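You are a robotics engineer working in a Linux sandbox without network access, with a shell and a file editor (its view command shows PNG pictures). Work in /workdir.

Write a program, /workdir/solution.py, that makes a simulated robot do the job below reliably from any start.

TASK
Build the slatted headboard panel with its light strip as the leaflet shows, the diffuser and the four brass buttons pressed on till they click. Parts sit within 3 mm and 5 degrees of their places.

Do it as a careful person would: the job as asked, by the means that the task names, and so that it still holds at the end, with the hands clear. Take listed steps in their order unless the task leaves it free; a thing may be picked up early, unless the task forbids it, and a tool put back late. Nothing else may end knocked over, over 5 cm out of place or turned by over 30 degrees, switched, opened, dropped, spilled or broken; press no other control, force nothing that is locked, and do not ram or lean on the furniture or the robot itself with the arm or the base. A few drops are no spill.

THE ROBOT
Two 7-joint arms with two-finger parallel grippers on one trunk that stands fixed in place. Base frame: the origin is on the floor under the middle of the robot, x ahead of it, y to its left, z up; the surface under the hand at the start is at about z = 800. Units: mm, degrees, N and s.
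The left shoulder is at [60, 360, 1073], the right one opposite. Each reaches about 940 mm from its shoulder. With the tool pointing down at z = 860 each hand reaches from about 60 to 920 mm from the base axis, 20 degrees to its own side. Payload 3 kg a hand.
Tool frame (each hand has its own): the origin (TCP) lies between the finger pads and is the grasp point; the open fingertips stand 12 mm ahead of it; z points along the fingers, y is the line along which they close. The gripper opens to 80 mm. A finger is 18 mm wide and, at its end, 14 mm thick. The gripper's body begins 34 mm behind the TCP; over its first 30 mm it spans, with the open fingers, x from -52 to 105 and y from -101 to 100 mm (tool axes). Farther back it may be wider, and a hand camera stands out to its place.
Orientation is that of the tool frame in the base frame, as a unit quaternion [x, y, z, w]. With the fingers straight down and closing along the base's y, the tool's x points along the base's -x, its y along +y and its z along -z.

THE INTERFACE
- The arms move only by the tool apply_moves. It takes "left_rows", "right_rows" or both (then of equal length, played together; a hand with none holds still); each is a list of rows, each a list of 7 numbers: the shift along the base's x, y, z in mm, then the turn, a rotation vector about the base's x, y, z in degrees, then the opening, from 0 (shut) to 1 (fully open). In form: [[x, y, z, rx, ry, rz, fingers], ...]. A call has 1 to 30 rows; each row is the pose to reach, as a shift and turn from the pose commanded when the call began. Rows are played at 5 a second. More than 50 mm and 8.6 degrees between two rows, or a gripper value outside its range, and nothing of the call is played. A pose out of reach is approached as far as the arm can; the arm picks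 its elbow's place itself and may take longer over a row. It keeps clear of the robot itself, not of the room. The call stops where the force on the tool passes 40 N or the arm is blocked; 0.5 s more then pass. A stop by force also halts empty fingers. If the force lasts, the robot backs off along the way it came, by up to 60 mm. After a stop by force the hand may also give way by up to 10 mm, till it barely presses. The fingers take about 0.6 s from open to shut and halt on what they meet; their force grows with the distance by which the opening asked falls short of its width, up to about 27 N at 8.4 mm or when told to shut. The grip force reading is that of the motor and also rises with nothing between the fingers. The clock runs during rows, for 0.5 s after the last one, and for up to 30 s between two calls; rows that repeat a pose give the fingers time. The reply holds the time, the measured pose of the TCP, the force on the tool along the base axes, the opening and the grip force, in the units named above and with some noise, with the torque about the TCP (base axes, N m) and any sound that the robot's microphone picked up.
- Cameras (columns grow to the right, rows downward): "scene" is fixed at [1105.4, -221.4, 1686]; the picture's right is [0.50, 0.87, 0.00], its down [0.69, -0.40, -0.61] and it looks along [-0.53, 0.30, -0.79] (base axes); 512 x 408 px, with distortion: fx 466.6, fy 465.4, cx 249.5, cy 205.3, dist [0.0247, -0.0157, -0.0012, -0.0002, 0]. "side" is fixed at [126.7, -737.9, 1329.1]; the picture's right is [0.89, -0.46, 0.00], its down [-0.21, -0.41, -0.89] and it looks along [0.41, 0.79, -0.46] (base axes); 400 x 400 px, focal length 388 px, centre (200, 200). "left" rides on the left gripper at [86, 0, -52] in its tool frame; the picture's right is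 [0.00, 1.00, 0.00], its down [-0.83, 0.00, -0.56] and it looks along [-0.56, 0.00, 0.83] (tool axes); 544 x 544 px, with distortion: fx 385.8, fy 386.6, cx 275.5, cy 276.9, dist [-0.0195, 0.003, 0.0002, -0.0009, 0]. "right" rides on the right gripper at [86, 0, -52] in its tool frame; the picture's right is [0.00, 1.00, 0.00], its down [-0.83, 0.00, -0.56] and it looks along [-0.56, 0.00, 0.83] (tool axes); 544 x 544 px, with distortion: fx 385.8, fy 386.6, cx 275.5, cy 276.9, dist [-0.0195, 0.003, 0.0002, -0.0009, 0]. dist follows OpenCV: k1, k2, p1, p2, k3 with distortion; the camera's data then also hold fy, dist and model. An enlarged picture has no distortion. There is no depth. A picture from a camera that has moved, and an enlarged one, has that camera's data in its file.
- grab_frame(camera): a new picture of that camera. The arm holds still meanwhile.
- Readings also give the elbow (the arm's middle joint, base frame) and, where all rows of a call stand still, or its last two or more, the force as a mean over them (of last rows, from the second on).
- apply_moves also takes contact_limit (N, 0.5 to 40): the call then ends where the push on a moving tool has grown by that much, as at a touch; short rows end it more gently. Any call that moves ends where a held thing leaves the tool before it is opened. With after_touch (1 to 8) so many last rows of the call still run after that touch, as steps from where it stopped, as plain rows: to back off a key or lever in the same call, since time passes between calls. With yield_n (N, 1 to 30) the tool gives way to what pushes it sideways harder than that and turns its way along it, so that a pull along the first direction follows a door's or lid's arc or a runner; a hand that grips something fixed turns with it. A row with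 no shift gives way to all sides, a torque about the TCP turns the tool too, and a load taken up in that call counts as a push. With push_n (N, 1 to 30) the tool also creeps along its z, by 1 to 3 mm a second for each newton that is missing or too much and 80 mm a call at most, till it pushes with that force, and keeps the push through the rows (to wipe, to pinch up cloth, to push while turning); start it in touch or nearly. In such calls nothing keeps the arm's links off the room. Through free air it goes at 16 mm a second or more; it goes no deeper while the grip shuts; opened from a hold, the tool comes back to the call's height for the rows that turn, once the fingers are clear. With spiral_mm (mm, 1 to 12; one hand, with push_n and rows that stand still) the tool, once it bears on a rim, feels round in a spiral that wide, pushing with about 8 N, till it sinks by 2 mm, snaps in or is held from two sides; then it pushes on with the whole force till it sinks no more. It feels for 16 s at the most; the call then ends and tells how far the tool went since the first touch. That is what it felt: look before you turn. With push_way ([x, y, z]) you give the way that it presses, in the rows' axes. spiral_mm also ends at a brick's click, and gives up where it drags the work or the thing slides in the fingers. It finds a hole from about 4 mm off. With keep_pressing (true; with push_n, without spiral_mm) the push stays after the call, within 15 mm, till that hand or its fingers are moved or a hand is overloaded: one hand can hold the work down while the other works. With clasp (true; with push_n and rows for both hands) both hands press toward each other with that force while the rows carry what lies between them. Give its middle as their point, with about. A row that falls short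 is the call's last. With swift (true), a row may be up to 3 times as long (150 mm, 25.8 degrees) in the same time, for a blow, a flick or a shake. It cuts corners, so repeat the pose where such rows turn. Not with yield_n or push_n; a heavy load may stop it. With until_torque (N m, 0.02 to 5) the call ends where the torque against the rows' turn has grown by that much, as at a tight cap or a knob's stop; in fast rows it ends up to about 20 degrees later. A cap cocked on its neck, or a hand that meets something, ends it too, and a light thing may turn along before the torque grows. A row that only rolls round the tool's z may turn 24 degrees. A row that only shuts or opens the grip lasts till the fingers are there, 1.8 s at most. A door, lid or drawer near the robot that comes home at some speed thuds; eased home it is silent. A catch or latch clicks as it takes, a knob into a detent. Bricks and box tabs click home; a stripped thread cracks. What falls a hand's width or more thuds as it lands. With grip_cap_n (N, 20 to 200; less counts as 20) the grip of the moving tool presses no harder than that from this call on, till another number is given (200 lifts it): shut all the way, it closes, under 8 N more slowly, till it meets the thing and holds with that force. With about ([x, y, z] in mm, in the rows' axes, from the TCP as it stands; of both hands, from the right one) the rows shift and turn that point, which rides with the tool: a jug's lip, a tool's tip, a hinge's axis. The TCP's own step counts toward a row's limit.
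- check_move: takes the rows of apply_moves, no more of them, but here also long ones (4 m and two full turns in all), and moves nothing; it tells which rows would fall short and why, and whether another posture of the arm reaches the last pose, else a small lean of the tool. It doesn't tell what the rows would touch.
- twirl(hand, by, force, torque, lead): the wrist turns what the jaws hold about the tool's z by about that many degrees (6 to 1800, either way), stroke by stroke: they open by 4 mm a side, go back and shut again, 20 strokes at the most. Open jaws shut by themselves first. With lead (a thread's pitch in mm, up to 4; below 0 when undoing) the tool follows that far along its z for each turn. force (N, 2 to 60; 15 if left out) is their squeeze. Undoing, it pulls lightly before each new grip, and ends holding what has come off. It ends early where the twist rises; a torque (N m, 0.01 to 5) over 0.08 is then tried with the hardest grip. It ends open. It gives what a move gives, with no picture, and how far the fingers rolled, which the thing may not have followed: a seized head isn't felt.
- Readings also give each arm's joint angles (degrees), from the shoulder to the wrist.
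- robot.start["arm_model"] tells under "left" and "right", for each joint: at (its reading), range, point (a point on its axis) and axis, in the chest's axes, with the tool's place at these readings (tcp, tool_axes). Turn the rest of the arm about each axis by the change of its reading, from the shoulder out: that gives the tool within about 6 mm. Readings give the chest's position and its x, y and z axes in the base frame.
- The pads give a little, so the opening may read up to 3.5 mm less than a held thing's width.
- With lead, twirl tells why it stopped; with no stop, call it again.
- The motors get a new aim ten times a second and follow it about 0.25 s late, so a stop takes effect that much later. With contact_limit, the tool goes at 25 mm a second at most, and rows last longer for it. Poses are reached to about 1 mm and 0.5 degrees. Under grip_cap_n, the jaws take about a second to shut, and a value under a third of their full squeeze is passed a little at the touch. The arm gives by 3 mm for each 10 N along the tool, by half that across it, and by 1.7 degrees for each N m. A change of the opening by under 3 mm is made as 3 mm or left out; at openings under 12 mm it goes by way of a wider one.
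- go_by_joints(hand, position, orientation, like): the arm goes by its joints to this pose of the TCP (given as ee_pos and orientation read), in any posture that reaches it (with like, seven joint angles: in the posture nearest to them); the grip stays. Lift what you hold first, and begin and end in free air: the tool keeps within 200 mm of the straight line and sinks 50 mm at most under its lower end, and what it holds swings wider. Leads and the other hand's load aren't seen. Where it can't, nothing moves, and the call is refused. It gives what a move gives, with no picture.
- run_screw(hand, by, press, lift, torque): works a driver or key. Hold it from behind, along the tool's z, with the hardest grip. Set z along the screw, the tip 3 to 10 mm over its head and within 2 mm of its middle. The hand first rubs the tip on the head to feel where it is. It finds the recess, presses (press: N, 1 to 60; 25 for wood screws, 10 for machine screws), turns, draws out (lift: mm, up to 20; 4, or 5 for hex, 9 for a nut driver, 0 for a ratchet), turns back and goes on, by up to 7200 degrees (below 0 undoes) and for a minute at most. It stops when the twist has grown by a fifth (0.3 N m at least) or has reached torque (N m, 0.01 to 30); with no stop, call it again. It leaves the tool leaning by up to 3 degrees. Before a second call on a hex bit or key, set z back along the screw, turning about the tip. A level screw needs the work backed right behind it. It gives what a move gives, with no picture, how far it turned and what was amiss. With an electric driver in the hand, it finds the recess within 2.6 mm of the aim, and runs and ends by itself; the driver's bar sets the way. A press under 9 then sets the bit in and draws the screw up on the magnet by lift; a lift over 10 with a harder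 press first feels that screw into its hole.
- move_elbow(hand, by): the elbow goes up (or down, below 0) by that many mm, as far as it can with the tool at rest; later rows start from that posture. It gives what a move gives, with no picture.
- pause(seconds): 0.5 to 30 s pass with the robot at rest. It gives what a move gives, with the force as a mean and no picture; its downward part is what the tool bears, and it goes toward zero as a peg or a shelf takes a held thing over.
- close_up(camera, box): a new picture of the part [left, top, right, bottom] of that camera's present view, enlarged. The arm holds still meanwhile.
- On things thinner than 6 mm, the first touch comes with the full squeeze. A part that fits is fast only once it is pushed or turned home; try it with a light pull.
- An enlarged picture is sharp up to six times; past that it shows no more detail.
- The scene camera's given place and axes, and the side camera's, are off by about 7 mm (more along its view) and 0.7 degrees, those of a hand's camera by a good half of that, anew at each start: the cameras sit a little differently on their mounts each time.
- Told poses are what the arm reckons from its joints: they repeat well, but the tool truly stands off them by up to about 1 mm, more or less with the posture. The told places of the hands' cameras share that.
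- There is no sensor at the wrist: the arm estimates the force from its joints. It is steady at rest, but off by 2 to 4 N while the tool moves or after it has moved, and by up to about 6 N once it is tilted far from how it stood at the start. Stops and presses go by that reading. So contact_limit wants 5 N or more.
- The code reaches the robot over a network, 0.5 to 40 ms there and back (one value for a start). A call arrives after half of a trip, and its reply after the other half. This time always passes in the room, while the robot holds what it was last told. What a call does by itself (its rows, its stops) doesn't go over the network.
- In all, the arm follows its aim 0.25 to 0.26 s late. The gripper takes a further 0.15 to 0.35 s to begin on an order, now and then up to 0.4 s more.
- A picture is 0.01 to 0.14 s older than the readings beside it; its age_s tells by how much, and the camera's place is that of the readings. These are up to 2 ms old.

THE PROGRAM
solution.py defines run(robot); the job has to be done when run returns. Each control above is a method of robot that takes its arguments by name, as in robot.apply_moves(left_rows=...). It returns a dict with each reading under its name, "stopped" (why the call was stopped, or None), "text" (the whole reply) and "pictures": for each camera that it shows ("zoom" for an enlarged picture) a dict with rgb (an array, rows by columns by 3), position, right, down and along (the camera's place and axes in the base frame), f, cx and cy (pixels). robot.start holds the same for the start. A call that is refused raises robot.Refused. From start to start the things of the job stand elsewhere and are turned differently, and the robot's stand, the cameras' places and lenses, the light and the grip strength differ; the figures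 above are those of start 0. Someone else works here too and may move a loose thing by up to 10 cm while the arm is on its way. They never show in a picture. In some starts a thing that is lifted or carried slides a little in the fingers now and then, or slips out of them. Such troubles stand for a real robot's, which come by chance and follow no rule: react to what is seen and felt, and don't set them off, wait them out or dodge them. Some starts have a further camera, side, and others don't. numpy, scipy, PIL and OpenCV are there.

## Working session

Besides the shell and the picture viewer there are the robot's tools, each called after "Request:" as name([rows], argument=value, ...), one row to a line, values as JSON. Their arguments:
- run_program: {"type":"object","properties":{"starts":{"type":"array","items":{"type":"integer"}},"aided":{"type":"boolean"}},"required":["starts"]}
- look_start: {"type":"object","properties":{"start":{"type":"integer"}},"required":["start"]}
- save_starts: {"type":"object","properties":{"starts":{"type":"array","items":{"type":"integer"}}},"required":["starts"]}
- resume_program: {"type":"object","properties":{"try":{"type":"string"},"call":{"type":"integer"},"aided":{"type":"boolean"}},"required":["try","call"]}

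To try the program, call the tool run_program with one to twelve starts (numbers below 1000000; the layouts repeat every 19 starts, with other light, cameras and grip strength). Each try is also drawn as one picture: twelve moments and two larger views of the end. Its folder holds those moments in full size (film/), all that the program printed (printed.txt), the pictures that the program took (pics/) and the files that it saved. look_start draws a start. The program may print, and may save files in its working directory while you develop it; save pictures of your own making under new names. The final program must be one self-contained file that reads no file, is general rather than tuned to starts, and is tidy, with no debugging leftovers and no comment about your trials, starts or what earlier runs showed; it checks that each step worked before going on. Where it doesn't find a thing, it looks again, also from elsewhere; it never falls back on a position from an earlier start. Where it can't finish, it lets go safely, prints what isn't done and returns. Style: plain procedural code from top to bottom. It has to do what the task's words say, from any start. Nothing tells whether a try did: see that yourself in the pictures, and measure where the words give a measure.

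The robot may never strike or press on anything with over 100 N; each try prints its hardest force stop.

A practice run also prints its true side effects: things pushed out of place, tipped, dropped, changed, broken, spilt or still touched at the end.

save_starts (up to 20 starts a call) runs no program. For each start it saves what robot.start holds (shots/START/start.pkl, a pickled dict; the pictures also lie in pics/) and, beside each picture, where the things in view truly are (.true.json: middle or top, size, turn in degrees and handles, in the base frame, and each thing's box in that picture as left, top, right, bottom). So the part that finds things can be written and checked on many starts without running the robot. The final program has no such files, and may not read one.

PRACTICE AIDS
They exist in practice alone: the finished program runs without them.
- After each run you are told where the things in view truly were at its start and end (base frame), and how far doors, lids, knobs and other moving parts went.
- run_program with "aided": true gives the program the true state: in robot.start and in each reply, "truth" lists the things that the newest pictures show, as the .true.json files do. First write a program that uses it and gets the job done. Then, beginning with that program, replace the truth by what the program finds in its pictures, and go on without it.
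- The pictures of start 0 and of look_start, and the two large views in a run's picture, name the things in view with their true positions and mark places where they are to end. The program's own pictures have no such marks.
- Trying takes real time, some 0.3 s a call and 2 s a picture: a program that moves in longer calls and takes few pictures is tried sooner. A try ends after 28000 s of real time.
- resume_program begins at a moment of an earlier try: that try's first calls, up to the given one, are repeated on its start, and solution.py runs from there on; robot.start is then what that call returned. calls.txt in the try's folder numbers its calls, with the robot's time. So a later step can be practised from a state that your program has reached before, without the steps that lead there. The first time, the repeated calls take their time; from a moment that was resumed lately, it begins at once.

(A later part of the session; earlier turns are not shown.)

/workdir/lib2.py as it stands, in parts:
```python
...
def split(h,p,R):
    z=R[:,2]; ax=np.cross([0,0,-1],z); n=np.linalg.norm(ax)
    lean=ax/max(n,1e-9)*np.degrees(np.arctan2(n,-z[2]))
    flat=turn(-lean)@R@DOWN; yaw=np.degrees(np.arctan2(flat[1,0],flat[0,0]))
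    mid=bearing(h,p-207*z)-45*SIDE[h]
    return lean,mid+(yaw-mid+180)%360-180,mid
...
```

```bash
cd /workdir && cat src/k_seat.py src/z_run.py dbg.py
```

```text
# ---------------------------------------------------------------- seating the parts
# For each kind: how far above its seat it first meets what takes it, and how far above its seat it may be let go.

ENTRY = {'batten': 14, 'channel': 14, 'strip': 5, 'diffuser': 6, 'oak slat': 14, 'walnut slat': 14, 'rail': 48, 'button': 10}
RELEASE = {**{kind: 2.25 for kind in ENTRY}, 'button': 4.75}
RAIL_STOP = 11  # the slats stop the fingers this high; from there a rail slides down its dowels
CLICKING = ('diffuser', 'button')


def find_assembly(views, part):
    """Where the panel, with all that is seated on it, lies in these views."""
    SHAPES['assembly'] = assembly_shape([other for other in STATE['parts'] if other['placed'] and other is not part])
    pose = fit_pose(views, 'assembly', np.eye(4), (2, 2, 0.5, 0.1, 0.1, 0.2), [part])
    dbg('  assembly', (pose @ part['pose'] - part['pose'])[:3, 3], heading(pose[:, 0]), share(support(views, 'assembly', pose, [part])[0]))  #DBG
    return pose if share(support(views, 'assembly', pose, [part])[0]) > 0.4 else np.eye(4)


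def hover(hand, part, pose):
    """Brings the held part down to this pose as exactly as the arm can. Returns whether the way was free."""
    tool = pose @ inverse(part['hold'])
    move(hand, [shift(z=height_over(hand, part, pose)) @ tool])
    if not move(hand, [shift(z=1.5) @ tool], 5, contact_limit=9):
        return False
    for rise in (0, 1.5, 0):
        move(hand, [shift(z=rise) @ tool], 15)
        miss = (tool_pose(hand) @ part['hold'] - pose)[:2, 3]
        if length(miss) < 0.4:
            break
    dbg('  hover miss', miss)  #DBG
    return True


def feel_in(hand, part, goal, radius):
    """Feels round for the seat with a light push, then eases back to its middle."""
    play(hand, [STATE['aim'][hand]] * 2, push_n=8, spiral_mm=radius, push_way=[0, 0, -1])
    STATE['aim'][hand] = tool_pose(hand)
    dbg('  FELT', (tool_pose(hand) @ part['hold'] - goal)[:3, 3], reading(hand, 'force'), [l[-30:] for l in dbg_text() if 'since' in l])  #DBG
    miss = goal - STATE['aim'][hand] @ part['hold']
    move(hand, [shift(*miss[:2, 3]) @ STATE['aim'][hand]], 1, contact_limit=15)


def seat_part(hand, part, seat):
    """Puts the held part into its seat and lets go. Returns whether it was let go there."""
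    kind = part['kind']
    for radius in (2, 3, 4):
        view = carry(hand, part, shift(z=ENTRY[kind] + 22) @ seat) and measure_hold(hand, part)
        if not view:
            return False
        found = np.eye(4) if kind == 'button' else find_assembly([view], part)
        aim = shift(*(found @ seat - seat)[:2, 3]) @ seat @ turn(z=heading(found[:, 0]))
        aim = dbg_offset(aim, kind, radius - 2)  #DBG
        goal = shift(z=RAIL_STOP * (kind == 'rail')) @ aim
        if hover(hand, part, shift(z=ENTRY[kind] + 2.5) @ aim) and lower(hand, part, goal, 12) > RELEASE[kind]:
            if is_held(hand, part) and height_over(hand, part, aim) < ENTRY[kind] + 3:
                feel_in(hand, part, goal, radius)
        if not still_held(hand, part):
            return False
        if height_over(hand, part, goal) < RELEASE[kind]:
            let_go(hand, part, 3.5)
            part['pose'] = seat
            return True
        dbg('  NOT IN', height_over(hand, part, goal))  #DBG
        move(hand, [shift(z=ENTRY[kind] + 22 - height_over(hand, part, aim)) @ STATE['aim'][hand]], 10)
    return False


def press(point, limits):
    """Presses on the point with shut fingers, harder each time, till a click is heard."""
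    clicks, options = STATE['clicks'], fingertip_poses([point + [0, 0, 15]], obstacles())
    if not options:
        return
    hand, tool = min(options, key=lambda pair: 200 * (pair[0] != STATE['hand']) + apart(pair[1], STATE['aim'][pair[0]])[1])
    tool = shift(z=-15) @ tool
    if touch_down(hand, tool):
        for limit in limits:
            if STATE['clicks'] == clicks:
                move(hand, [shift(z=-14) @ tool], 2, contact_limit=limit)
                dbg('  press', limit, tool_pose(hand)[2, 3] - 12 - point[2], reading(hand, 'force'))  #DBG
        back_off(hand)


def off_seat(kind, pose, seat):
    """How far the corners of a part in this pose lie from where they belong: sideways, and in all."""
    if kind == 'button':
        corners, seats = np.array([(0, 0, -7.5), (0, 0, 7.5)]), [seat]
    else:
        corners, seats = lattice(*[(-0.5, 0.5)] * 3) * SHAPES[kind]['size'], equal_poses(kind, seat)
    misses = [apply(pose, corners) - apply(each, corners) for each in seats]
    return min((length(miss[:, :2]).max(), length(miss).max()) for miss in misses)


def check_seated(part, seat):
    """Looks at a part that is about in its seat. Returns whether it sits there."""
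    kind = part['kind']
    distance = max(0.9 * SHAPES[kind]['size'][0] + 60, 150)
    views = look(looking_hand(seat[:3, 3]), seat[:3, 3], [(distance, -40, 28), (distance, 40, 28)])
    assembly, others = find_assembly(views, part), neighbours(part)
    dbg_check(views, part, seat)  #DBG
    views, part['clarity'] = edge_views(kind, views), 0.0
    for start, nod in ((seat, 0.6), (shift(z=4) @ seat, 3)):
        pose = fit_pose(views, kind, assembly @ start, (1.5, 1, 1.5 + nod, 1, nod, 0.5 * (kind != 'button')), others)
        merit = share(support(views, kind, pose, others)[0])
        if merit > part['clarity'] + 0.05:
            part['pose'], part['clarity'] = inverse(assembly) @ pose, merit
    dbg('  seated', kind, (part['pose'] - seat)[:3, 3], turn_vector(part['pose'] @ inverse(seat)), part['clarity'], off_seat(kind, part['pose'], seat)[1])  #DBG
    return part['clarity'] > 0.55 and off_seat(kind, part['pose'], seat)[1] < 2.9


def press_home(part, seat, clicks):
    """Presses on a part that has yet to click, or doesn't sit right. Returns whether it is home."""
    kind = part['kind']
    top = apply(seat, [0, -5 * (kind == 'rail'), SHAPES[kind]['size'][2] / 2])
    for limits in ((16, 26), (26, 34)) if kind in CLICKING else ((), (12,)):
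        if limits and STATE['clicks'] == clicks:
            press(top, limits)
        if kind in CLICKING and STATE['clicks'] > clicks:
            return True
        if check_seated(part, seat) and kind not in CLICKING:
            return True
        if part['clarity'] < 0.55 or off_seat(kind, part['pose'], seat)[0] > 3.5:
            break
    return False


def suits_seat(part):
    """Whether the part is held from above, near its middle, and not too deep for its seat."""
    kind, tool = part['kind'], inverse(part['hold'])
    depth = SHAPES[kind]['size'][2] / 2 - apply(tool, [(-9, 0, 12), (9, 0, 12)])[:, 2].min()
    return (tilt_of(DOWN @ part['hold']) < 38 and abs(tool[2, 1]) < 0.1 and abs(tool[0, 3]) < 60
            and depth < GRASPS[kind][0][0] + 1.8)


def bring(part, seat):
    """Takes a part to its seat, or else nearer to being seated. Returns whether it was let go in the seat."""
    kind, grasp = part['kind'], plan_pick(part, seat)
    if grasp is None or len(part['misses']) % 4 == 3:
        make_room(part, seat)
        return False
    if not pick(part, grasp):
        return False
    for _ in range(2 * (kind != 'button' and length(part['hold'][:2, 3]) > 40)):
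        if is_upright(kind, DOWN @ part['hold']) or not hand_over(STATE['hand'], part):
            break
    hand = STATE['hand']
    if is_held(hand, part) and suits_seat(part):
        goal = best_goal(hand, part['hold'], equal_poses(kind, seat), part['width'], seat_maps(part))[0]
        if goal is not None and seat_part(hand, part, goal):
            return True
        if goal is not None and is_held(hand, part):
            put_aside(hand, part, seat)
            scan((0, 0), 360)
    if is_held(hand, part):
        put_aside(hand, part, seat)
    return False


def clear_panel(kind, seat):
    """Takes stray parts of other kinds off the panel."""
    for stray in loose_parts():
        if stray['kind'] != kind and over_panel(stray['pose'][:3, 3]):
            part = inspect(stray)
            if part and over_panel(part['pose'][:3, 3]):
                move_aside(part, seat)


def install(kind, seat):
    """Finds a part of this kind and puts it into the seat. Returns whether it sits there."""
    clicks, pressed = STATE['clicks'], False
    for _ in range(16):
        clear_panel(kind, seat)
        part = locate(kind, seat)
        if part is None:
            return False
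        fell_in = not pressed and is_upright(kind, part['pose']) and off_seat(kind, part['pose'], seat)[0] < 3
        pressed = fell_in or bring(part, seat)
        if pressed and press_home(part, seat, clicks):
            part.update(pose=seat, placed=True)
            return True
    return False


# ---------------------------------------------------------------- the job, in the leaflet's order

STEPS = ([('batten', shift(x, 0, 10) @ turn(z=90)) for x in (45, -45)]
         + [('channel', shift(z=15)), ('strip', shift(z=24.3)), ('diffuser', shift(z=28.5))]
         + [('oak slat', shift(0, notch * NOTCH_PITCH, 19.5)) for notch in (-3, -1, 1, 3)]
         + [('walnut slat', shift(0, notch * NOTCH_PITCH, 19.5)) for notch in (-2, 2)]
         + [('rail', shift(88 * way, 0, 19) @ turn(z=90 * way)) for way in (1, -1)]
         + [('button', shift(x, y, 45.5)) for x, y in TALL_DOWELS])
COVERED = ('channel', 'strip')


def begin(robot):
    STATE.update({'robot': robot, 'reply': robot.start, 'hand': 'left', 'clicks': 0, 'tint': {},
                  'fixed': [], 'screens': [], 'parts': [], 'clutter': np.full(MAP_CELLS, TABLE_LEVEL, np.float32),
                  'frame': {hand: np.eye(4) for hand in HANDS}, 'mount': {hand: np.eye(4) for hand in HANDS},
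                  'opening': {hand: 80 for hand in HANDS}})
    STATE['aim'] = {hand: tool_pose(hand) for hand in HANDS}


def unseen_parts():
    """A last look over the work. Returns the kinds of the seated parts that it doesn't show in their seats."""
    views = look(STATE['hand'], (0, 0, 30), [(330, -40, 22), (330, 40, 22)])
    unseen = []
    for part in STATE['parts']:
        values = refit(views, part)[1] if part['placed'] and part['kind'] not in COVERED else ()
        dbg('  last look', part['kind'], len(values), share(np.array(values)))  #DBG
        if len(values) > 25 and values.mean() < 0.3:
            unseen.append(part['kind'])
    return unseen


def clear_hands():
    """Sets down what a hand still holds, and takes both hands out of the way."""
    for hand in (STATE['hand'], other_hand(STATE['hand'])):
        with suppress(STATE['robot'].Refused):
            STATE['aim'][hand] = tool_pose(hand)
            for part in loose_parts():
                if hand == STATE['hand'] and is_held(hand, part):
                    put_aside(hand, part, np.eye(4))
            park(hand)


def run(robot):
    begin(robot)
    left_to_do, unseen = list(STEPS), []
    first = dbg_resume(); del left_to_do[:first or 0]  #DBG
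    try:
        if survey():
            while left_to_do:
                if dbg_checkpoint(len(STEPS) - len(left_to_do)): return  #DBG
                if not install(*left_to_do[0]):
                    break
                del left_to_do[0]
            unseen = unseen_parts()
    except robot.Refused as refusal:
        print('The robot refused a move:', refusal)
    clear_hands()
    dbg_checkpoint(len(STEPS) - len(left_to_do), True)  #DBG
    if left_to_do or unseen:
        print('Not done:', ', '.join(unseen + [kind for kind, _ in left_to_do]))


# ---- development aids
import pickle, base64, zlib, time
np.set_printoptions(precision=2, suppress=True, linewidth=220)
CALLS = [0]
def dbg(*a):
    line = ' '.join(['[%d]' % CALLS[0]] + [str(round(float(x), 2) if isinstance(x, (float, np.floating)) else x) for x in a])
    open('log.txt', 'a').write(line + '\n')
def dbg_text():
    return [l for l in STATE['reply']['text'].split('\n') if not l.startswith(('left_', 'right_', 'chest', 'time_s')) and 'joints allow' not in l]
def dbg_reply(hand, options):
    extra = [l for l in STATE['reply']['text'].split('\n') if 'heard' in l.lower()]
    if extra: dbg('  SOUND', extra)
    open('joints.txt', 'a').write('%d %s %s %s\n' % (CALLS[0], hand, ' '.join('%.0f' % a for a in reading(hand, 'joint angles')), ' '.join('%.0f' % a for a in tool_pose(hand)[:3, 3])))
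def dbg_part(tag, p):
    dbg(tag, p['kind'], p['pose'][:3, 3].round(1), 'yaw %.1f tilt %.1f clarity %.2f' % (heading(p['pose'][:, 0]), tilt_of(p['pose']), p['clarity']))
def dbg_parts(tag):
    now = ['%s(%d,%d,%d|%.2f)' % (p['kind'][:3], *p['pose'][:3, 3], p['clarity']) for p in STATE['parts'] if not p['placed']]
    dbg(tag, len(now), ' '.join(n for n in now if n not in STATE.get('listed', ()))); STATE['listed'] = now
def dbg_offset(aim, kind, attempt):
    o = OPT.get('offset', {}).get(kind)
    return aim @ shift(o[0], o[1]) @ turn(z=o[2]) if o and attempt == 0 else aim
def dbg_save(tag, **k):
    open('%s_%04d.pkl' % (tag, CALLS[0]), 'wb').write(pickle.dumps({'parts': STATE['parts'], **k}))
def dbg_hover(view, part, pose):
    dbg_save('hover', part=part, pose=pose, views=[view['call']])
def dbg_check(views, part, seat):
    dbg_save('check', part=part, seat=seat, views=[v['call'] for v in views])
_snap = snap
def snap(hand):
    view = _snap(hand)
    view['call'] = CALLS[0]
    rgb = STATE['reply']['pictures'][hand]['rgb']
    open('view_%04d.pkl' % CALLS[0], 'wb').write(pickle.dumps({**{k: v for k, v in view.items() if k != 'image'}, 'sum': int(rgb[::7, ::7].sum()), 'tint': STATE['tint']}))
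    return view
_survey = survey
def survey():
    return 'state' in OPT or _survey()
class Counting:
    def __init__(s, r): s.r = r; s.start = r.start; s.Refused = r.Refused
    def __getattr__(s, n):
        f = getattr(s.r, n)
        def g(**k):
            CALLS[0] += 1
            return f(**k)
        return g
def dbg_checkpoint(index, end=False):
    d = {k: v for k, v in STATE.items() if k not in ('robot', 'dbg')}
    d['reply'] = {k: v for k, v in d['reply'].items() if k not in ('pictures', 'truth')}
    open('state_%02d.z' % (99 if end else index), 'wb').write(zlib.compress(pickle.dumps((CALLS[0], index, d))))
    STATE['step'] = index
    dbg('==== step', index, STEPS[index][0] if index < len(STEPS) else 'end', 'cpu %.0f' % time.process_time())
    return index >= OPT.get('stop', 99)
def dbg_resume():
    STATE['robot'] = Counting(STATE['robot'])
    if 'state' not in OPT: return None
    CALLS[0], index, d = pickle.loads(zlib.decompress(base64.b64decode(OPT['state'])))
    STATE.update(d)
    return index
```

```bash
cd /workdir && awk '/==== step 14/,/==== step 15/' runs/019_start94/log.txt | cut -c1-260; cat off.py summ.py; cat t21.py
```

```text
[453] ==== step 14 button cpu 172
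[457] inspect button [ 153.7 -367.7  -15.1] yaw 0.0 tilt 0.7 clarity 0.86
[457] MAKE ROOM button None [25.  0.  0.]
[461] SLIDE button [25.  0.  0.] touch -1.29 [1.8, 1.5, 1.5]
[462]   slid [ 3.38  0.44 -1.19] [1.2, 0.8, 0.9]
[467] inspect button [ 153.8 -367.5  -15.7] yaw 0.0 tilt 0.9 clarity 0.85
[467] MAKE ROOM button None [25.  0.  0.]
[471] SLIDE button [25.  0.  0.] touch -0.75 [-1.1, -1.7, 3.3]
[472]   slid [26.14  0.38 -1.95] [-1.2, -0.2, 2.6]
[477] inspect button [ 154.3 -367.7  -15.6] yaw 0.0 tilt 0.9 clarity 0.84
[477] MAKE ROOM button None [25.  0.  0.]
[481] SLIDE button [25.  0.  0.] touch -1.02 [0.4, -2.7, 2.0]
[482]   slid [24.62 -0.05 -2.42] [0.6, -2.1, 1.9]
[487] inspect button [ 154.5 -367.7  -15.7] yaw 0.0 tilt 0.9 clarity 0.84
[487] MAKE ROOM button None [25.  0.  0.]
[491] SLIDE button [25.  0.  0.] touch -1.03 [0.0, -0.3, 2.1]
[492]   slid [25.7   0.07 -2.33] [1.2, -1.7, 1.6]
[497] inspect button [ 154.8 -367.8  -15.7] yaw 0.0 tilt 0.6 clarity 0.84
[497] MAKE ROOM button None [25.  0.  0.]
[501] SLIDE button [25.  0.  0.] touch -0.7 [2.5, -1.6, 2.9]
[502]   slid [25.08  0.24 -2.4 ] [0.1, 0.1, 4.3]
[507] inspect button [ 156.  -367.8  -16.1] yaw 0.0 tilt 0.6 clarity 0.86
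[507] MAKE ROOM button None [25.  0.  0.]
[511] SLIDE button [25.  0.  0.] touch -0.46 [0.9, -0.6, 3.6]
[512]   slid [25.33 -0.1  -2.06] [0.6, -1.3, 3.0]
[517] inspect button [ 156.9 -367.6  -15.5] yaw 0.0 tilt 0.9 clarity 0.86
[517] MAKE ROOM button None [25.  0.  0.]
[521] SLIDE button [25.  0.  0.] touch -0.88 [-0.2, -1.5, 3.0]
[522]   slid [24.95  0.05 -2.78] [-0.5, -0.4, 3.8]
[527] inspect button [ 157.2 -367.3  -15.7] yaw 0.0 tilt 0.8 clarity 0.87
[527] MAKE ROOM button None [25.  0.  0.]
[531] SLIDE button [25.  0.  0.] touch -0.81 [-0.6, -1.2, 3.6]
[532]   slid [24.87 -0.13 -2.51] [-0.3, -0.7, 3.3]
[537] inspect button [ 157.7 -367.6  -15.7] yaw 0.0 tilt 1.0 clarity 0.87
[537] MAKE ROOM button None [25.  0.  0.]
[541] SLIDE button [25.  0.  0.] touch -0.72 [-0.6, -1.2, 4.4]
[542]   slid [24.64  0.46 -2.42] [1.9, 0.5, 2.8]
[547] inspect button [ 158.2 -367.4  -16.1] yaw 0.0 tilt 1.0 clarity 0.86
[549] pick button right cost 6.74 play 4 hold [0.   0.   8.53] pitch 1.03 fix [-0.14 -0.63  0.03] 0.0 support 0.88 49
[552]   miss [0.02 0.17 0.31]
[553]   gap 16.8
[556]   hold change [-1.11 -0.25  0.76] [-0.79  0.01  0.  ] merit 0.82 1.2
[561]   hover miss [-0.56  0.1 ]
[562]   lowered [0.58 0.99 1.71] [-0.4, 0.1, 7.8] False
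[568]   SOUND ['heard: snap']
[568]   press 16 0.47 [1.1, -2.3, 2.1]
[569] ==== step 15 button cpu 236
import glob,time
import tools
from tools import *
for f in sorted(glob.glob('/workdir/src/[a-z]_*.py')): exec(compile(open(f).read(),f,'exec'))
np.set_printoptions(precision=2,suppress=True,linewidth=200)
CAMT=shift(86,0,-52); CAMT[:3,:3]=np.array([[0,1,0],[-0.8268,0,-0.5625],[-0.5625,0,0.8268]]).T
def mk(h,p,g):
    v=make_view(h,p,None,g); v['tool']=v['told']@inverse(CAMT); v['rgb']=p['rgb']; return v
def draw(v,things,scale=1.0,others=()):
    im=cv2.resize(v['rgb'],None,fx=scale,fy=scale,interpolation=cv2.INTER_CUBIC)
    for t in things:
        E=visible_edges(v,t['kind'],t['pose'],others)
        for a in project(v,apply(t['pose'],E[:,:3])): cv2.circle(im,(int((a[0]+.5)*scale),int((a[1]+.5)*scale)),0 if scale<1.4 else 1,(0,255,0),-1)
    return im
KIND={'notched batten':'batten','oak capping rail':'rail','walnut slat':'walnut slat','oak slat':'oak slat','aluminium light channel':'channel','light strip':'strip','opal diffuser':'diffuser','brass cover button':'button'}
import os
CAL=pickle.load(open('/workdir/v/cal.pkl','rb')) if os.path.exists('/workdir/v/cal.pkl') else None
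def setup(l):
    S=tools.survey(l); STATE['mount'],P=CAL[l]; STATE['frame']={h:inverse(P[h]) for h in HANDS}
    STATE['tint']={h:board_colour(views(S,'cal',h)) for h in HANDS}; STATE['parts']=[]; STATE['fixed']=[make_thing(k,np.eye(4)) for k in('panel','jig')]
    return S
def views(S,tag,h=None): return [mk(hh,p,g) for t,hh,p,g in S['log'] if t==tag and h in(None,hh)]
def compare(S,th):
    c=[(length(np.array(t['centre'])-S['C']-th['pose'][:3,3]),i) for i,t in enumerate(S['T']) if KIND[t['name']]==th['kind']]
    d,i=min(c); t=S['T'][i]
    return i,d,th['pose'][:3,3]-(np.array(t['centre'])-S['C']),tilt_of(th['pose']),t['tilt']
import zlib
def dbg(*a): print(*a)
def dbg_part(*a): pass
def dbg_parts(*a): pass
def dbg_save(*a,**k): pass
def dbg_check(*a): pass
def dbg_hover(*a): pass
def restore(run,step):
    f=glob.glob(f'/workdir/runs/{run}*/state_{int(step):02d}.z')[0]
    c,i,d=pickle.loads(zlib.decompress(open(f,'rb').read())); STATE.clear(); STATE.update(d); return c
def rview(run,n,gap=80):
    f=glob.glob(f'/workdir/runs/{run}*/pics/{n:03d}_*.png')[0]
    return mk(f[:-4].split('_')[-1],pic(f),gap)
def rnums(run): return [int(f.split('/')[-1].split('_')[0]) for f in pics(run)]
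def callpics(run):
    d=glob.glob(f'/workdir/runs/{run}*')[0]
    calls=[l.split() for l in open(d+'/calls.txt') if 'grab_frame' in l]
    return {int(c[0]):f for c,f in zip(calls,pics(run))}
def cview(run,call,gap=80):
    f=callpics(run)[call]; v=mk(f[:-4].split('_')[-1],pic(f),gap); v['call']=call; return v
def ray(v,px):
    d=np.array([*((np.array(px)-v['centre'])/v['focal']),1]); return v['eye'][:3,3],v['eye'][:3,:3]@d
_SUMS={}
def sview(run,c):
    d=glob.glob(f'/workdir/runs/{run}*')[0]
    if run not in _SUMS:
        f=d+'/sums.pkl'
        if not os.path.exists(f): pickle.dump({int(rd(p)[::7,::7].sum()):p for p in pics(run) if p.endswith(('left.png','right.png'))},open(f,'wb'))
        _SUMS[run]=pickle.load(open(f,'rb'))
    v=pickle.load(open(d+'/view_%04d.pkl'%c,'rb')); v['rgb']=rd(_SUMS[run][v['sum']]); v['image']=cv2.GaussianBlur(v['rgb'].astype(np.float32),(0,0),0.7); return v
def vnums(run): return sorted(int(f[-8:-4]) for f in glob.glob(f'/workdir/runs/{run}*/view_*.pkl'))
import glob,sys,re
for d in sorted(glob.glob(f'/workdir/runs/{sys.argv[1]}*')):
    L=open(d+'/log.txt').read().split('\n'); step=''
    print('==',d.split('/')[-1],'layout',int(d.split('start')[-1])%19,'|',[l for l in L if '====' in l][-1],'|',open(d+'/printed.txt').read()[-400:].strip())
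    n=0
    for l in L:
        if '====' in l: step=l.split()[3]
        m=re.search(r'seated .* ([\d.]+) ([\d.]+)$',l)
        bad=m and (float(m.group(1))<0.6 or float(m.group(2))>2.5)
        m=re.search(r'last look [a-z ]+ (\d+) ([\d.]+)',l)
        bad=bad or m and int(m.group(1))>25 and float(m.group(2))<0.45
        if bad or re.search(r'MAKE ROOM|SLIDE|slid|SHORT|LOST|GONE|FAILED|NOT |NO |FELT|POOR|aside|DROP|support 0\.[0-4]|cost [3-9]\d\.',l):
            n+=1
            if n<=int(sys.argv[2]) if len(sys.argv)>2 else 14: print('  s'+step,re.sub(r'\s+',' ',l)[:150])
from off import *
import sys
for run,kind in (('016_start62','button'),('016_start66','button'),('016_start63','walnut slat'),('016_start75','button'),('016_start67','batten'),('016_start69','rail')):
    restore(run,99 if kind!='rail' else 11)
    STATE['clutter'],STATE['screens'][0]['pose']=pickle.load(open('v/clutter_%s.pkl'%run[-2:],'rb'))
    part=[p for p in loose_parts() if p['kind']==kind][0]; part['misses']=[]; forget(part); note_part(part)
    seat=[s for k,s in STEPS if k==kind][-1]
    t=time.time(); g=plan_pick(part,seat); 
    print(run,part['pose'][:3,3],g and (g['hand'],round(g['cost']),g['play'],g['hold'][:3,3],round(tilt_of(DOWN@g['hold']))),round(time.time()-t,1))
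    t=time.time(); b=find_blocker(part,seat); print('   blocker',b and b['kind'],round(time.time()-t,1))
    t=time.time(); p=plan_slide(part,seat); print('   slide',p and (p[0],p[1][:3,3],round(heading(p[1][:,0])),p[2]),round(time.time()-t,1))
```

```bash
cd /workdir && python summ.py 019 16 2>&1 | tail -60 | cut -c1-220; ls runs/019_start94 | head -30; grep -n -i "40\.\|stop" runs/019_start94/calls.txt | head
```

```text
== 019_start88 layout 12 | [559] ==== step 17 end cpu 282 | 
  s0 [58] SHORT right [ 45. -19. 51.] 176.09 75.09 ['stopped in row 5 (right hand): the held thing left the tool; the commanded pose is now the measured on
  s0 [58] LOST batten [ -13.27 -164.94 94.66] 0.0
  s4 [179] SHORT left [-18. -0. 66.] 140.46 77.84 ['stopped in row 4 (left hand): the held thing left the tool; the commanded pose is now the measured one'
  s4 [179] LOST diffuser [-135.83 -78.98 90.86] 0.0
  s12 [397] SHORT right [ 11. -372. 71.] 0.3 0.18 ['stopped in row 5 (right hand): the held thing left the tool; the commanded pose is now the measured one'
  s12 [397] LOST rail [ -29.15 -371.73 51.37] 0.0
  s13 [441] aside button [-100. -230. 0.] 9.76
  s13 [441] POOR ROUTE right 12.71 [-152. -472. 38.] [-152. -472. 130.]
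  s13 [443] POOR ROUTE right 3.96 [-151. -472. 130.] [-100. -236. 40.]
  s16 [546] SHORT right [ 91. 110. 55.] 4.45 0.14 [] [35.2, 49.9, 20.4, 74.2, -32.4, 59.6, -84.5] 58.57
== 019_start91 layout 15 | [491] ==== step 17 end cpu 208 | 
  s6 [215] seated oak slat [ 0.26 -0.77 -1.66] [-1.34 -0.37 0.15] 0.89 2.76
  s8 [244] pick oak slat left cost 1.31 play 16 hold [-8. 0. 13.5] pitch 0.0 fix [-0.24 -0.98 0.17] 0.3 support 0.2 75
  s10 [320] seated walnut slat [ 0.15 0.08 -0.48] [-0.48 0.04 0.12] 0.58 0.73
  s16 [455] MAKE ROOM button None [25. 0. 0.]
  s16 [459] SLIDE button [25. 0. 0.] touch -1.35 [1.3, -1.4, 3.3]
  s16 [460] slid [25.13 0.29 -1.55] [-1.2, -0.8, 3.7]
== 019_start92 layout 16 | [494] ==== step 17 end cpu 158 | 
  s3 [147] SHORT right [13. -0. 76.] 0.72 0.44 ['stopped in row 2 (right hand): the held thing left the tool; the commanded pose is now the measured one'] 
  s7 [251] seated oak slat [ 0.21 1.16 -1.05] [ 3.17 -0.17 -0. ] 0.9 2.66
  s8 [270] FELT [ 0.45 -0.89 -1.06] [-1.8, -0.7, 0.2] ['first touch: [0.2, -0.9, -9.9]']
  s10 [309] SHORT right [-160. 266. 61.] 11.41 1.52 [] [39.9, 54.7, 47.6, 80.1, -44.6, 63.6, 6.6] 67.93
  s14 [407] pick button left cost 14.53 play 16 hold [ 1.13 0. 10.11] pitch 12.18 fix [ 3.33 0.32 -0.09] 0.0 support 0.38 42
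  s16 [458] aside button [ 40. -230. 0.] 17.81
  s16 [479] SHORT right [ 92. 109. 51.] 4.24 0.42 [] [14.1, 56.1, 50.2, 81.9, -45.8, 63.3, -22.5] 85.81
== 019_start93 layout 17 | [536] ==== step 17 end cpu 203 | 
  s4 [159] FELT [ 0.05 -0.05 0.4 ] [-3.9, 1.7, 10.5] ['first touch: [-0.5, 0.2, -4.7]']
  s10 [292] MAKE ROOM walnut slat None [ 12.5 -21.65 0. ]
  s10 [296] SLIDE walnut slat [ 12.5 -21.65 0. ] touch 0.63 [-0.6, 0.4, 0.8]
  s10 [297] slid [ 12.31 -21.35 0.53] [-0.4, 2.6, 5.6]
  s10 [298] POOR ROUTE left 84.47 [208. 257. 44.] [206. 262. 194.]
  s10 [302] MAKE ROOM walnut slat None [ 12.5 -21.65 0. ]
  s10 [306] SLIDE walnut slat [ 12.5 -21.65 0. ] touch 0.7 [-0.5, 1.5, 1.7]
  s10 [307] slid [ 12.15 -21.34 0.6 ] [1.0, 3.2, 5.3]
  s10 [312] MAKE ROOM walnut slat None [ 4.34 24.62 0. ]
  s10 [316] SLIDE walnut slat [ 4.34 24.62 0. ] touch 0.54 [-1.4, 0.7, 2.3]
  s10 [317] slid [ 4.39 23.78 0.64] [-0.7, -0.8, 4.3]
  s10 [322] MAKE ROOM walnut slat None [-12.5 21.65 0. ]
  s10 [326] SLIDE walnut slat [-12.5 21.65 0. ] touch 0.52 [-0.1, -0.4, 2.1]
  s10 [327] slid [-12.12 21.95 0.62] [-0.2, -1.0, 4.8]
  s10 [340] aside walnut slat [ 40. 230. 1.5] 0.0
  s10 [343] HOLD NOT SEEN 0.37
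== 019_start94 layout 18 | [619] ==== step 17 end cpu 246 | 
  s2 [109] HOLD NOT SEEN 0.45
  s2 [109] aside channel [ -30. -230. -2.] 90.0
  s2 [140] aside channel [ -30. -230. -3.] 0.0
  s6 [269] seated oak slat [ 0.38 -0.58 -1.5 ] [-1.67 -0.49 0.22] 0.91 2.82
  s7 [294] seated oak slat [ 0.16 0.64 -1.74] [ 1.35 -0.48 -0.26] 0.92 2.96
  s8 [310] pick oak slat left cost 42.97 play 16 hold [ 5.97 0. 30.91] pitch 36.0 fix [ 0.17 -0.31 0.3 ] 0.11 support 0.77 72
  s14 [457] MAKE ROOM button None [25. 0. 0.]
  s14 [461] SLIDE button [25. 0. 0.] touch -1.29 [1.8, 1.5, 1.5]
  s14 [462] slid [ 3.38 0.44 -1.19] [1.2, 0.8, 0.9]
  s14 [467] MAKE ROOM button None [25. 0. 0.]
  s14 [471] SLIDE button [25. 0. 0.] touch -0.75 [-1.1, -1.7, 3.3]
  s14 [472] slid [26.14 0.38 -1.95] [-1.2, -0.2, 2.6]
  s14 [477] MAKE ROOM button None [25. 0. 0.]
  s14 [481] SLIDE button [25. 0. 0.] touch -1.02 [0.4, -2.7, 2.0]
  s14 [482] slid [24.62 -0.05 -2.42] [0.6, -2.1, 1.9]
  s14 [487] MAKE ROOM button None [25. 0. 0.]
calls.txt
check_0070.pkl
check_0093.pkl
check_0171.pkl
check_0194.pkl
check_0244.pkl
check_0269.pkl
check_0294.pkl
check_0303.pkl
check_0330.pkl
check_0353.pkl
check_0377.pkl
check_0402.pkl
check_0428.pkl
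film
film.png
hover_0059.pkl
hover_0083.pkl
hover_0109.pkl
hover_0111.pkl
hover_0127.pkl
hover_0144.pkl
hover_0160.pkl
hover_0184.pkl
hover_0208.pkl
hover_0234.pkl
hover_0259.pkl
hover_0284.pkl
hover_0318.pkl
hover_0343.pkl
161:161 340.4 s apply_moves
226:226 440.0 s apply_moves
227:227 440.1 s grab_frame
288:288 540.4 s apply_moves
345:345 640.6 s apply_moves
396:396 740.3 s apply_moves
604:604 1140.5 s apply_moves
```

```bash
cd /workdir && grep -n -E "SHORT|POOR|FAILED|NOT " runs/019_start94/log.txt | cut -c1-400; echo; awk '/==== step 16/,/==== step 17/' runs/019_start91/log.txt | cut -c1-200 | head -20; echo; awk '/==== step 10/,/==== step 11/' runs/019_start93/log.txt | cut -c1-200; echo; awk '/==== step 2 /,/==== step 3/' runs/019_start94/log.txt | cut -c1-200
```

```text
38:[109]   HOLD NOT SEEN 0.45

[451] ==== step 16 button cpu 195
[455] inspect button [-135.8 -487.4  -15.7] yaw -0.0 tilt 1.1 clarity 0.87
[455] MAKE ROOM button None [25.  0.  0.]
[459] SLIDE button [25.  0.  0.] touch -1.35 [1.3, -1.4, 3.3]
[460]   slid [25.13  0.29 -1.55] [-1.2, -0.8, 3.7]
[465] inspect button [-116.6 -487.4  -16. ] yaw -0.0 tilt 1.2 clarity 0.88
[467] pick button right cost 6.86 play 16 hold [ 1.13  0.   10.13] pitch 12.37 fix [-0.68 -0.43 -0.29] 0.0 support 0.9 44
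[470]   miss [-0.24 -0.46  0.23]
[471]   gap 16.7
[474]   hold change [-0.34  0.06 -0.13] [-0.19 -0.01 -0.  ] merit 0.68 3
[477]   hover miss [ 0.28 -0.04]
[478]   lowered [0.82 0.64 1.34] [4.5, 1.2, 5.5] False
[485]   SOUND ['heard: snap']
[485]   press 16 0.57 [-1.4, -0.5, 2.5]
[490]   last look batten 577 0.72
[490]   last look batten 551 0.83
[490]   last look channel 0 0.0
[490]   last look strip 0 0.0
[490]   last look diffuser 151 0.85
[490]   last look oak slat 150 0.88

[287] ==== step 10 walnut slat cpu 117
[292] inspect walnut slat [196.2 279.1 -10.2] yaw 135.1 tilt 1.2 clarity 0.88
[292] MAKE ROOM walnut slat None [ 12.5  -21.65   0.  ]
[296] SLIDE walnut slat [ 12.5  -21.65   0.  ] touch 0.63 [-0.6, 0.4, 0.8]
[297]   slid [ 12.31 -21.35   0.53] [-0.4, 2.6, 5.6]
[298] POOR ROUTE left 84.47 [208. 257.  44.] [206. 262. 194.]
[302] inspect walnut slat [197.4 277.2 -10.1] yaw 135.2 tilt 1.1 clarity 0.86
[302] MAKE ROOM walnut slat None [ 12.5  -21.65   0.  ]
[306] SLIDE walnut slat [ 12.5  -21.65   0.  ] touch 0.7 [-0.5, 1.5, 1.7]
[307]   slid [ 12.15 -21.34   0.6 ] [1.0, 3.2, 5.3]
[312] inspect walnut slat [200.7 272.4 -10.1] yaw 135.3 tilt 1.7 clarity 0.88
[312] MAKE ROOM walnut slat None [ 4.34 24.62  0.  ]
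[316] SLIDE walnut slat [ 4.34 24.62  0.  ] touch 0.54 [-1.4, 0.7, 2.3]
[317]   slid [ 4.39 23.78  0.64] [-0.7, -0.8, 4.3]
[322] inspect walnut slat [204.6 291.5 -10. ] yaw 135.2 tilt 0.8 clarity 0.89
[322] MAKE ROOM walnut slat None [-12.5   21.65   0.  ]
[326] SLIDE walnut slat [-12.5   21.65   0.  ] touch 0.52 [-0.1, -0.4, 2.1]
[327]   slid [-12.12  21.95   0.62] [-0.2, -1.0, 4.8]
[333] inspect walnut slat [202.6 296.4  -9.9] yaw 135.3 tilt 1.3 clarity 0.90
[335] pick walnut slat left cost 20.0 play 16 hold [-60.13  -0.    44.42] pitch 24.0 fix [-0.   -0.1   0.19] 0.92 support 0.9 81
[338]   miss [-0.   -0.51 -0.21]
[339]   gap 19.2
[340] aside walnut slat [ 40.  230.    1.5] 0.0
[343]   HOLD NOT SEEN 0.37
[344]   lowered [ 0.32 -0.05  0.67] [-2.1, -0.8, 4.9] False
[348] UNWIND left [-65.4, 39.1, 86.5, 129.8, -47.9, 58.0, -129.9] [-6.8, 3.9, 23.9, 133.2, -1.9, 43.2, -161.5]
[352] inspect walnut slat [ 41.  229.3   2.2] yaw 0.4 tilt 0.2 clarity 0.85
[354] pick walnut slat left cost 1.4 play 16 hold [-8.   0.  13.5] pitch 0.0 fix [-0.07  0.11 -0.07] 0.41 support 0.79 76
[357]   miss [ 0.11 -0.2   0.11]
[358]   gap 19.2
[361]   hold change [-0.19 -0.36  0.63] [ 0.37 -0.15 -0.2 ] merit 0.7 20
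[361]   assembly [-0.31  1.55 -0.15] -0.02 0.72
[364]   hover miss [ 0.16 -0.23]
[365]   lowered [ 0.06 -0.11 -0.02] [-1.3, 2.8, 5.9] False
[371]   assembly [-0.28  1.42  0.07] 0.02 0.81
[371]   seated walnut slat [-0.1   0.1  -0.41] [ 2.43 -0.15  0.25] 0.67 1.33
[371] ==== step 11 rail cpu 150

[93] ==== step 2 channel cpu 82
[98] inspect channel [-78.5 477.9 -13.7] yaw 1.4 tilt 87.3 clarity 0.58
[100] pick channel left cost 14.0 play 16 hold [-67.03   0.     2.73] pitch 90.0 fix [ 0.14 -0.27 -0.34] 0.52 support 0.62 105
[103]   miss [-0.44  0.1   0.01]
[104]   gap 17.2
[107] UNWIND left [9.2, -39.9, -43.1, 166.5, -34.9, 50.8, -1.5] [-29.3, -31.7, 1.7, 168.6, 1.0, 43.3, -27.2]
[109]   HOLD NOT SEEN 0.45
[109] aside channel [ -30. -230.   -2.] 90.0
[111]   hold change [ 0.64 -0.69 -0.1 ] [ 0.4  -0.39 -0.62] merit 0.53 20
[112]   lowered [ 0.53  0.39 -0.02] [2.1, 0.7, 3.0] False
[118] inspect channel [ -30.3 -229.    -1.9] yaw 0.3 tilt 89.7 clarity 0.68
[120] pick channel left cost 0.0 play 16 hold [-66.    0.    9.6] pitch 90.0 fix [1.01 0.2  0.3 ] 0.26 support 0.69 128
[123]   miss [-0.24  0.39  0.05]
[124]   gap 17.5
[127]   hold change [ 5.44  0.93 -0.05] [ 0.55  0.09 -1.75] merit 0.77 5
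[130] pick channel right cost 0 play 18 hold [-42.09  -0.    12.9 ] pitch 0.0 fix [-1.57 -0.74 -0.83] 1.74 support 0.78 191
[133]   miss [-0.24 -0.46  0.4 ]
[134]   gap 19.6
[139] UNWIND left [-88.1, 24.6, 120.9, 124.5, -22.0, 70.2, -137.1] [25.9, -11.7, -0.2, 125.6, 0.1, 66.1, -154.4]
[140] aside channel [ -30. -230.   -3.] 0.0
[142] UNWIND right [82.7, -3.4, -36.2, 137.6, -3.0, 45.4, 48.2] [47.5, -2.8, -1.1, 137.7, -0.1, 45.2, 46.1]
[144]   hold change [-5.45 -0.03 -1.44] [-0.43  0.3  -0.08] merit 0.78 5
[145]   lowered [ 0.31 -0.59 -0.15] [1.8, -0.6, 4.8] False
[151] inspect channel [ -30.6 -230.3   -2.2] yaw -0.4 tilt 0.4 clarity 0.83
[153] pick channel right cost 1.76 play 16 hold [-8.  0.  9.] pitch 0.0 fix [ 0.19  0.09 -0.03] 0.58 support 0.94 179
[156]   miss [-0.45 -0.01  0.09]
[157]   gap 19.4
[160]   hold change [ 0.37  0.18 -0.43] [ 0.18 -0.13 -0.07] merit 0.83 1.2
[160]   assembly [0.47 0.33 0.95] -0.17 0.78
[164]   hover miss [-0.27  0.07]
[165]   lowered [ 0.33  0.07 -0.18] [0.0, 1.3, 4.9] False
[171]   assembly [0.35 0.31 0.82] -0.06 0.81
[171]   seated channel [ 0.09  0.18 -0.95] [ 0.79 -0.3   0.07] 0.92 1.53
[171] ==== step 3 strip cpu 100
```

```bash
cd /workdir && sed -n 455,466p runs/019_start94/calls.txt; ls runs/019_start94 | grep -v -E "^(view|hover|check|stock|state)_"; sed -n '/^45[5-9] /p;/^46[0-5] /p' runs/019_start94/joints.txt; cat lay.py; python lay.py 17 18 2>&1 | head -60
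```

```text
455 847.0 s grab_frame
456 849.8 s apply_moves
457 849.9 s grab_frame
458 859.4 s apply_moves
459 860.4 s apply_moves
460 862.1 s apply_moves
461 864.6 s apply_moves
462 865.8 s apply_moves
463 866.8 s apply_moves
464 868.4 s apply_moves
465 868.4 s grab_frame
466 871.2 s apply_moves
calls.txt
film
film.png
joints.txt
log.txt
pics
printed.txt
solution.py
456 right 39 25 -39 117 23 47 19 164 -374 82
458 right 30 26 -28 122 20 37 -26 153 -368 35
459 right 30 26 -28 122 20 37 -26 153 -368 35
460 right 29 28 -26 121 21 35 -27 154 -367 12
461 right 28 30 -25 121 22 34 -28 154 -367 3
462 right 28 30 -25 120 22 34 -28 157 -367 3
463 right 29 26 -27 121 19 37 -26 157 -367 33
464 right 27 22 -25 117 11 45 -42 164 -361 82
from off import *
CENT=[(580,130),(480,-20),(480,30),(480,130),(630,130),(530,80),(580,180),(580,-20),(630,30),(630,80),(580,30),(530,130),(480,80),(530,80),(480,-20),(580,30),(430,80),(530,-20),(480,30)]
if __name__=='__main__':
  for l in range(19):
    T=truth(l); C=np.array([*CENT[l],824]); T2=truth([s for s in range(100,119) if s%19==l][0])
    same=[t['centre'] for t in T]==[t['centre'] for t in T2]
    print(l,same,' '.join('%s(%d,%d,%d|%d,%d)'%(KIND[t['name']][:3],*(np.array(t['centre'])-C),t['yaw'],t['tilt']) for t in T if t['name'] in KIND and (KIND[t['name']]=='button' or t['yaw']%90 or t['tilt'])))
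0 True cha(18,459,-5|57,12) but(-103,-471,-17|106,0) but(-47,-414,-5|178,0) but(166,-307,-17|73,0) oak(145,301,-1|-144,11)
1 True cha(-23,455,-4|-27,9) but(-12,-469,-15|-176,90) but(124,-485,-15|-152,151) but(145,-248,-17|-131,0) oak(100,396,1|-167,0) oak(182,248,-4|80,5) wal(-168,339,1|-15,0)
2 True cha(-26,449,-3|91,0) but(-105,-487,-17|-93,0) but(13,-416,-5|85,0) but(163,-320,-17|-176,0) oak(161,302,-4|-144,5)
3 True cha(-90,449,-3|68,0) but(-87,-486,-17|53,0) but(39,-425,-5|117,0) but(76,-417,-5|44,0)
4 True cha(-108,400,-3|-102,0) but(-8,-465,-17|79,0) but(64,-444,-5|136,0) but(150,-332,-17|-162,0) bat(13,-251,-2|-178,0)
5 True cha(37,426,-3|99,0) but(-25,-474,-17|127,0) but(77,-471,-17|-104,0) but(141,-444,-17|-97,0) wal(-197,369,1|170,0)
6 True cha(-60,459,-5|-68,16) but(-78,-425,-5|-13,0) but(22,-466,-17|149,0) but(36,-429,-5|-17,0) bat(-53,-198,-2|178,0) wal(185,305,-4|46,6)
7 True cha(-130,422,-3|-120,0) but(-114,-485,-17|135,0) but(-105,-445,-5|-71,0) but(158,-282,-17|-125,0) bat(-67,-242,-2|-1,0) oak(157,326,-14|-177,90)
8 True cha(28,456,-4|162,8) but(-149,-471,-17|-136,0) but(-102,-458,-15|-1,90) but(28,-470,-17|124,0) oak(-119,481,-14|-83,90) oak(178,306,-10|14,0)
9 True cha(85,420,-3|79,0) but(-94,-477,-17|156,0) but(-32,-447,-5|-4,0) but(135,-462,-17|19,0) wal(-117,461,0|170,8)
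10 True cha(10,391,-3|-87,0) but(-105,-482,-17|-100,0) but(108,-427,-5|-17,0) but(130,-469,-17|-88,0) oak(31,440,1|89,0)
11 True but(-56,-465,-17|170,0) but(118,-427,-5|-53,0) but(158,-331,-17|100,0) wal(178,322,-14|23,90)
12 True cha(43,453,-4|127,13) but(-92,-474,-17|67,0) but(57,-462,-17|-42,0) but(120,-430,-5|46,0) oak(-136,407,1|85,0)
13 True cha(35,460,-6|111,16) but(-131,-482,-17|-116,0) but(-130,-425,-5|-90,0) but(10,-482,-17|134,180) oak(175,322,-10|154,0)
14 True cha(-96,460,-4|150,8) but(-117,-483,-17|-20,0) but(-13,-436,-5|-49,0) but(51,-422,-5|166,0) oak(174,328,-4|-62,5)
15 True cha(22,448,-3|95,0) but(-135,-488,-17|-126,0) but(35,-471,-17|-128,0) but(122,-415,-5|-125,0) oak(98,321,1|1,0) wal(-136,437,1|-41,0)
16 True cha(62,424,-3|-117,0) but(-92,-462,-17|41,0) but(130,-478,-17|-164,0) but(160,-252,-17|124,0) rai(-56,-377,7|-8,0) oak(174,308,-4|-101,5)
17 True cha(-56,428,-3|-104,0) but(-141,-469,-17|143,0) but(18,-473,-17|-114,0) but(71,-477,-17|49,0) oak(85,295,1|-7,0) wal(196,279,-10|45,0)
18 True cha(-78,478,-14|91,90) but(-141,-467,-17|-137,0) but(-100,-490,-17|-30,0) but(-81,-444,-5|-116,0) bat(-56,-243,-2|-3,0) rai(-36,-299,7|179,0) oak(191,293,-4|-101,5)
```

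```bash
cd /workdir && cat > t23.py <<'E'
import glob,re,sys,numpy as np,collections
np.set_printoptions(precision=2,suppress=True)
D=collections.defaultdict(list); Lw=collections.defaultdict(list)
for r in sys.argv[1:]:
  for f in glob.glob(f'/workdir/runs/{r}*/log.txt'):
    kind=None
    for l in open(f):
        if '====' in l: kind=' '.join(l.split()[4:-2])
        m=re.search(r'seated ([a-z ]+) \[(.*?)\] \[(.*?)\] ([\d.]+) ([\d.]+)',l)
        if m: D[m[1]].append([*map(float,m[2].split()),*map(float,m[3].split()),float(m[4]),float(m[5])])
        m=re.search(r'lowered \[(.*?)\] \[(.*?)\] (\w+)',l)
        if m: Lw[kind].append([*map(float,m[1].split()),*map(float,m[2].split(','))])
for k,v in D.items():
    v=np.array(v); print(k,len(v),'med',np.median(v,0),'sd',v.std(0),'max',v[:,-1].max(),'minclar',v[:,-2].min())
for k,v in Lw.items():
    v=np.array(v); print('low',k,len(v),'med',np.median(v,0),'p90 z',np.percentile(v[:,2],[10,90]))
E
python t23.py 019 016
```

```text
batten 47 med [ 0.19  0.05  0.65  0.02 -0.63  0.    0.79  1.02] sd [0.28 0.38 0.34 0.04 0.3  0.09 0.03 0.27] max 1.4 minclar 0.72
channel 23 med [ 0.01 -0.08 -1.12 -0.53 -0.3   0.07  0.87  1.73] sd [0.32 0.27 0.2  1.22 0.15 0.21 0.04 0.3 ] max 2.54 minclar 0.78
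strip 23 med [ 0.39 -0.36 -0.59 -0.46 -0.06  0.01  0.95  1.13] sd [0.43 0.35 0.33 1.42 0.13 0.13 0.02 0.28] max 1.71 minclar 0.9
oak slat 94 med [ 0.12 -0.09 -1.29 -0.52 -0.32  0.04  0.91  2.03] sd [0.22 0.41 0.3  1.23 0.13 0.14 0.03 0.44] max 3.12 minclar 0.83
walnut slat 45 med [ 0.15  0.08 -0.72 -0.26 -0.23 -0.04  0.76  1.45] sd [0.23 0.28 0.29 1.17 0.22 0.24 0.05 0.43] max 2.62 minclar 0.58
rail 43 med [-0.17  0.04  0.69 -0.07 -0.61  0.    0.94  1.57] sd [0.49 0.41 0.39 0.11 0.33 0.14 0.03 0.49] max 3.0 minclar 0.87
low batten 47 med [ 0.23  0.16  0.78 -0.7  -0.8   5.1 ] p90 z [0.43 1.14]
low channel 26 med [ 0.34  0.01 -0.32 -0.2  -0.15  3.15] p90 z [-0.6   0.09]
low strip 23 med [ 0.44 -0.26  0.39 -0.1   0.2   4.6 ] p90 z [0.25 0.67]
low diffuser 23 med [ 0.33 -0.26  0.73 -1.2   0.5   5.4 ] p90 z [0.43 0.94]
low oak slat 94 med [ 0.17 -0.11 -0.47 -0.6  -0.1   3.1 ] p90 z [-0.86  0.38]
low walnut slat 47 med [ 0.17  0.   -0.53 -0.1  -0.6   3.2 ] p90 z [-0.96  0.32]
low rail 46 med [ 0.03 -0.08 -1.31 -0.2   0.15 -0.35] p90 z [-1.81 -0.88]
low button 93 med [ 0.2   0.62  1.46 -0.5   0.9   5.  ] p90 z [-0.7   3.19]
```

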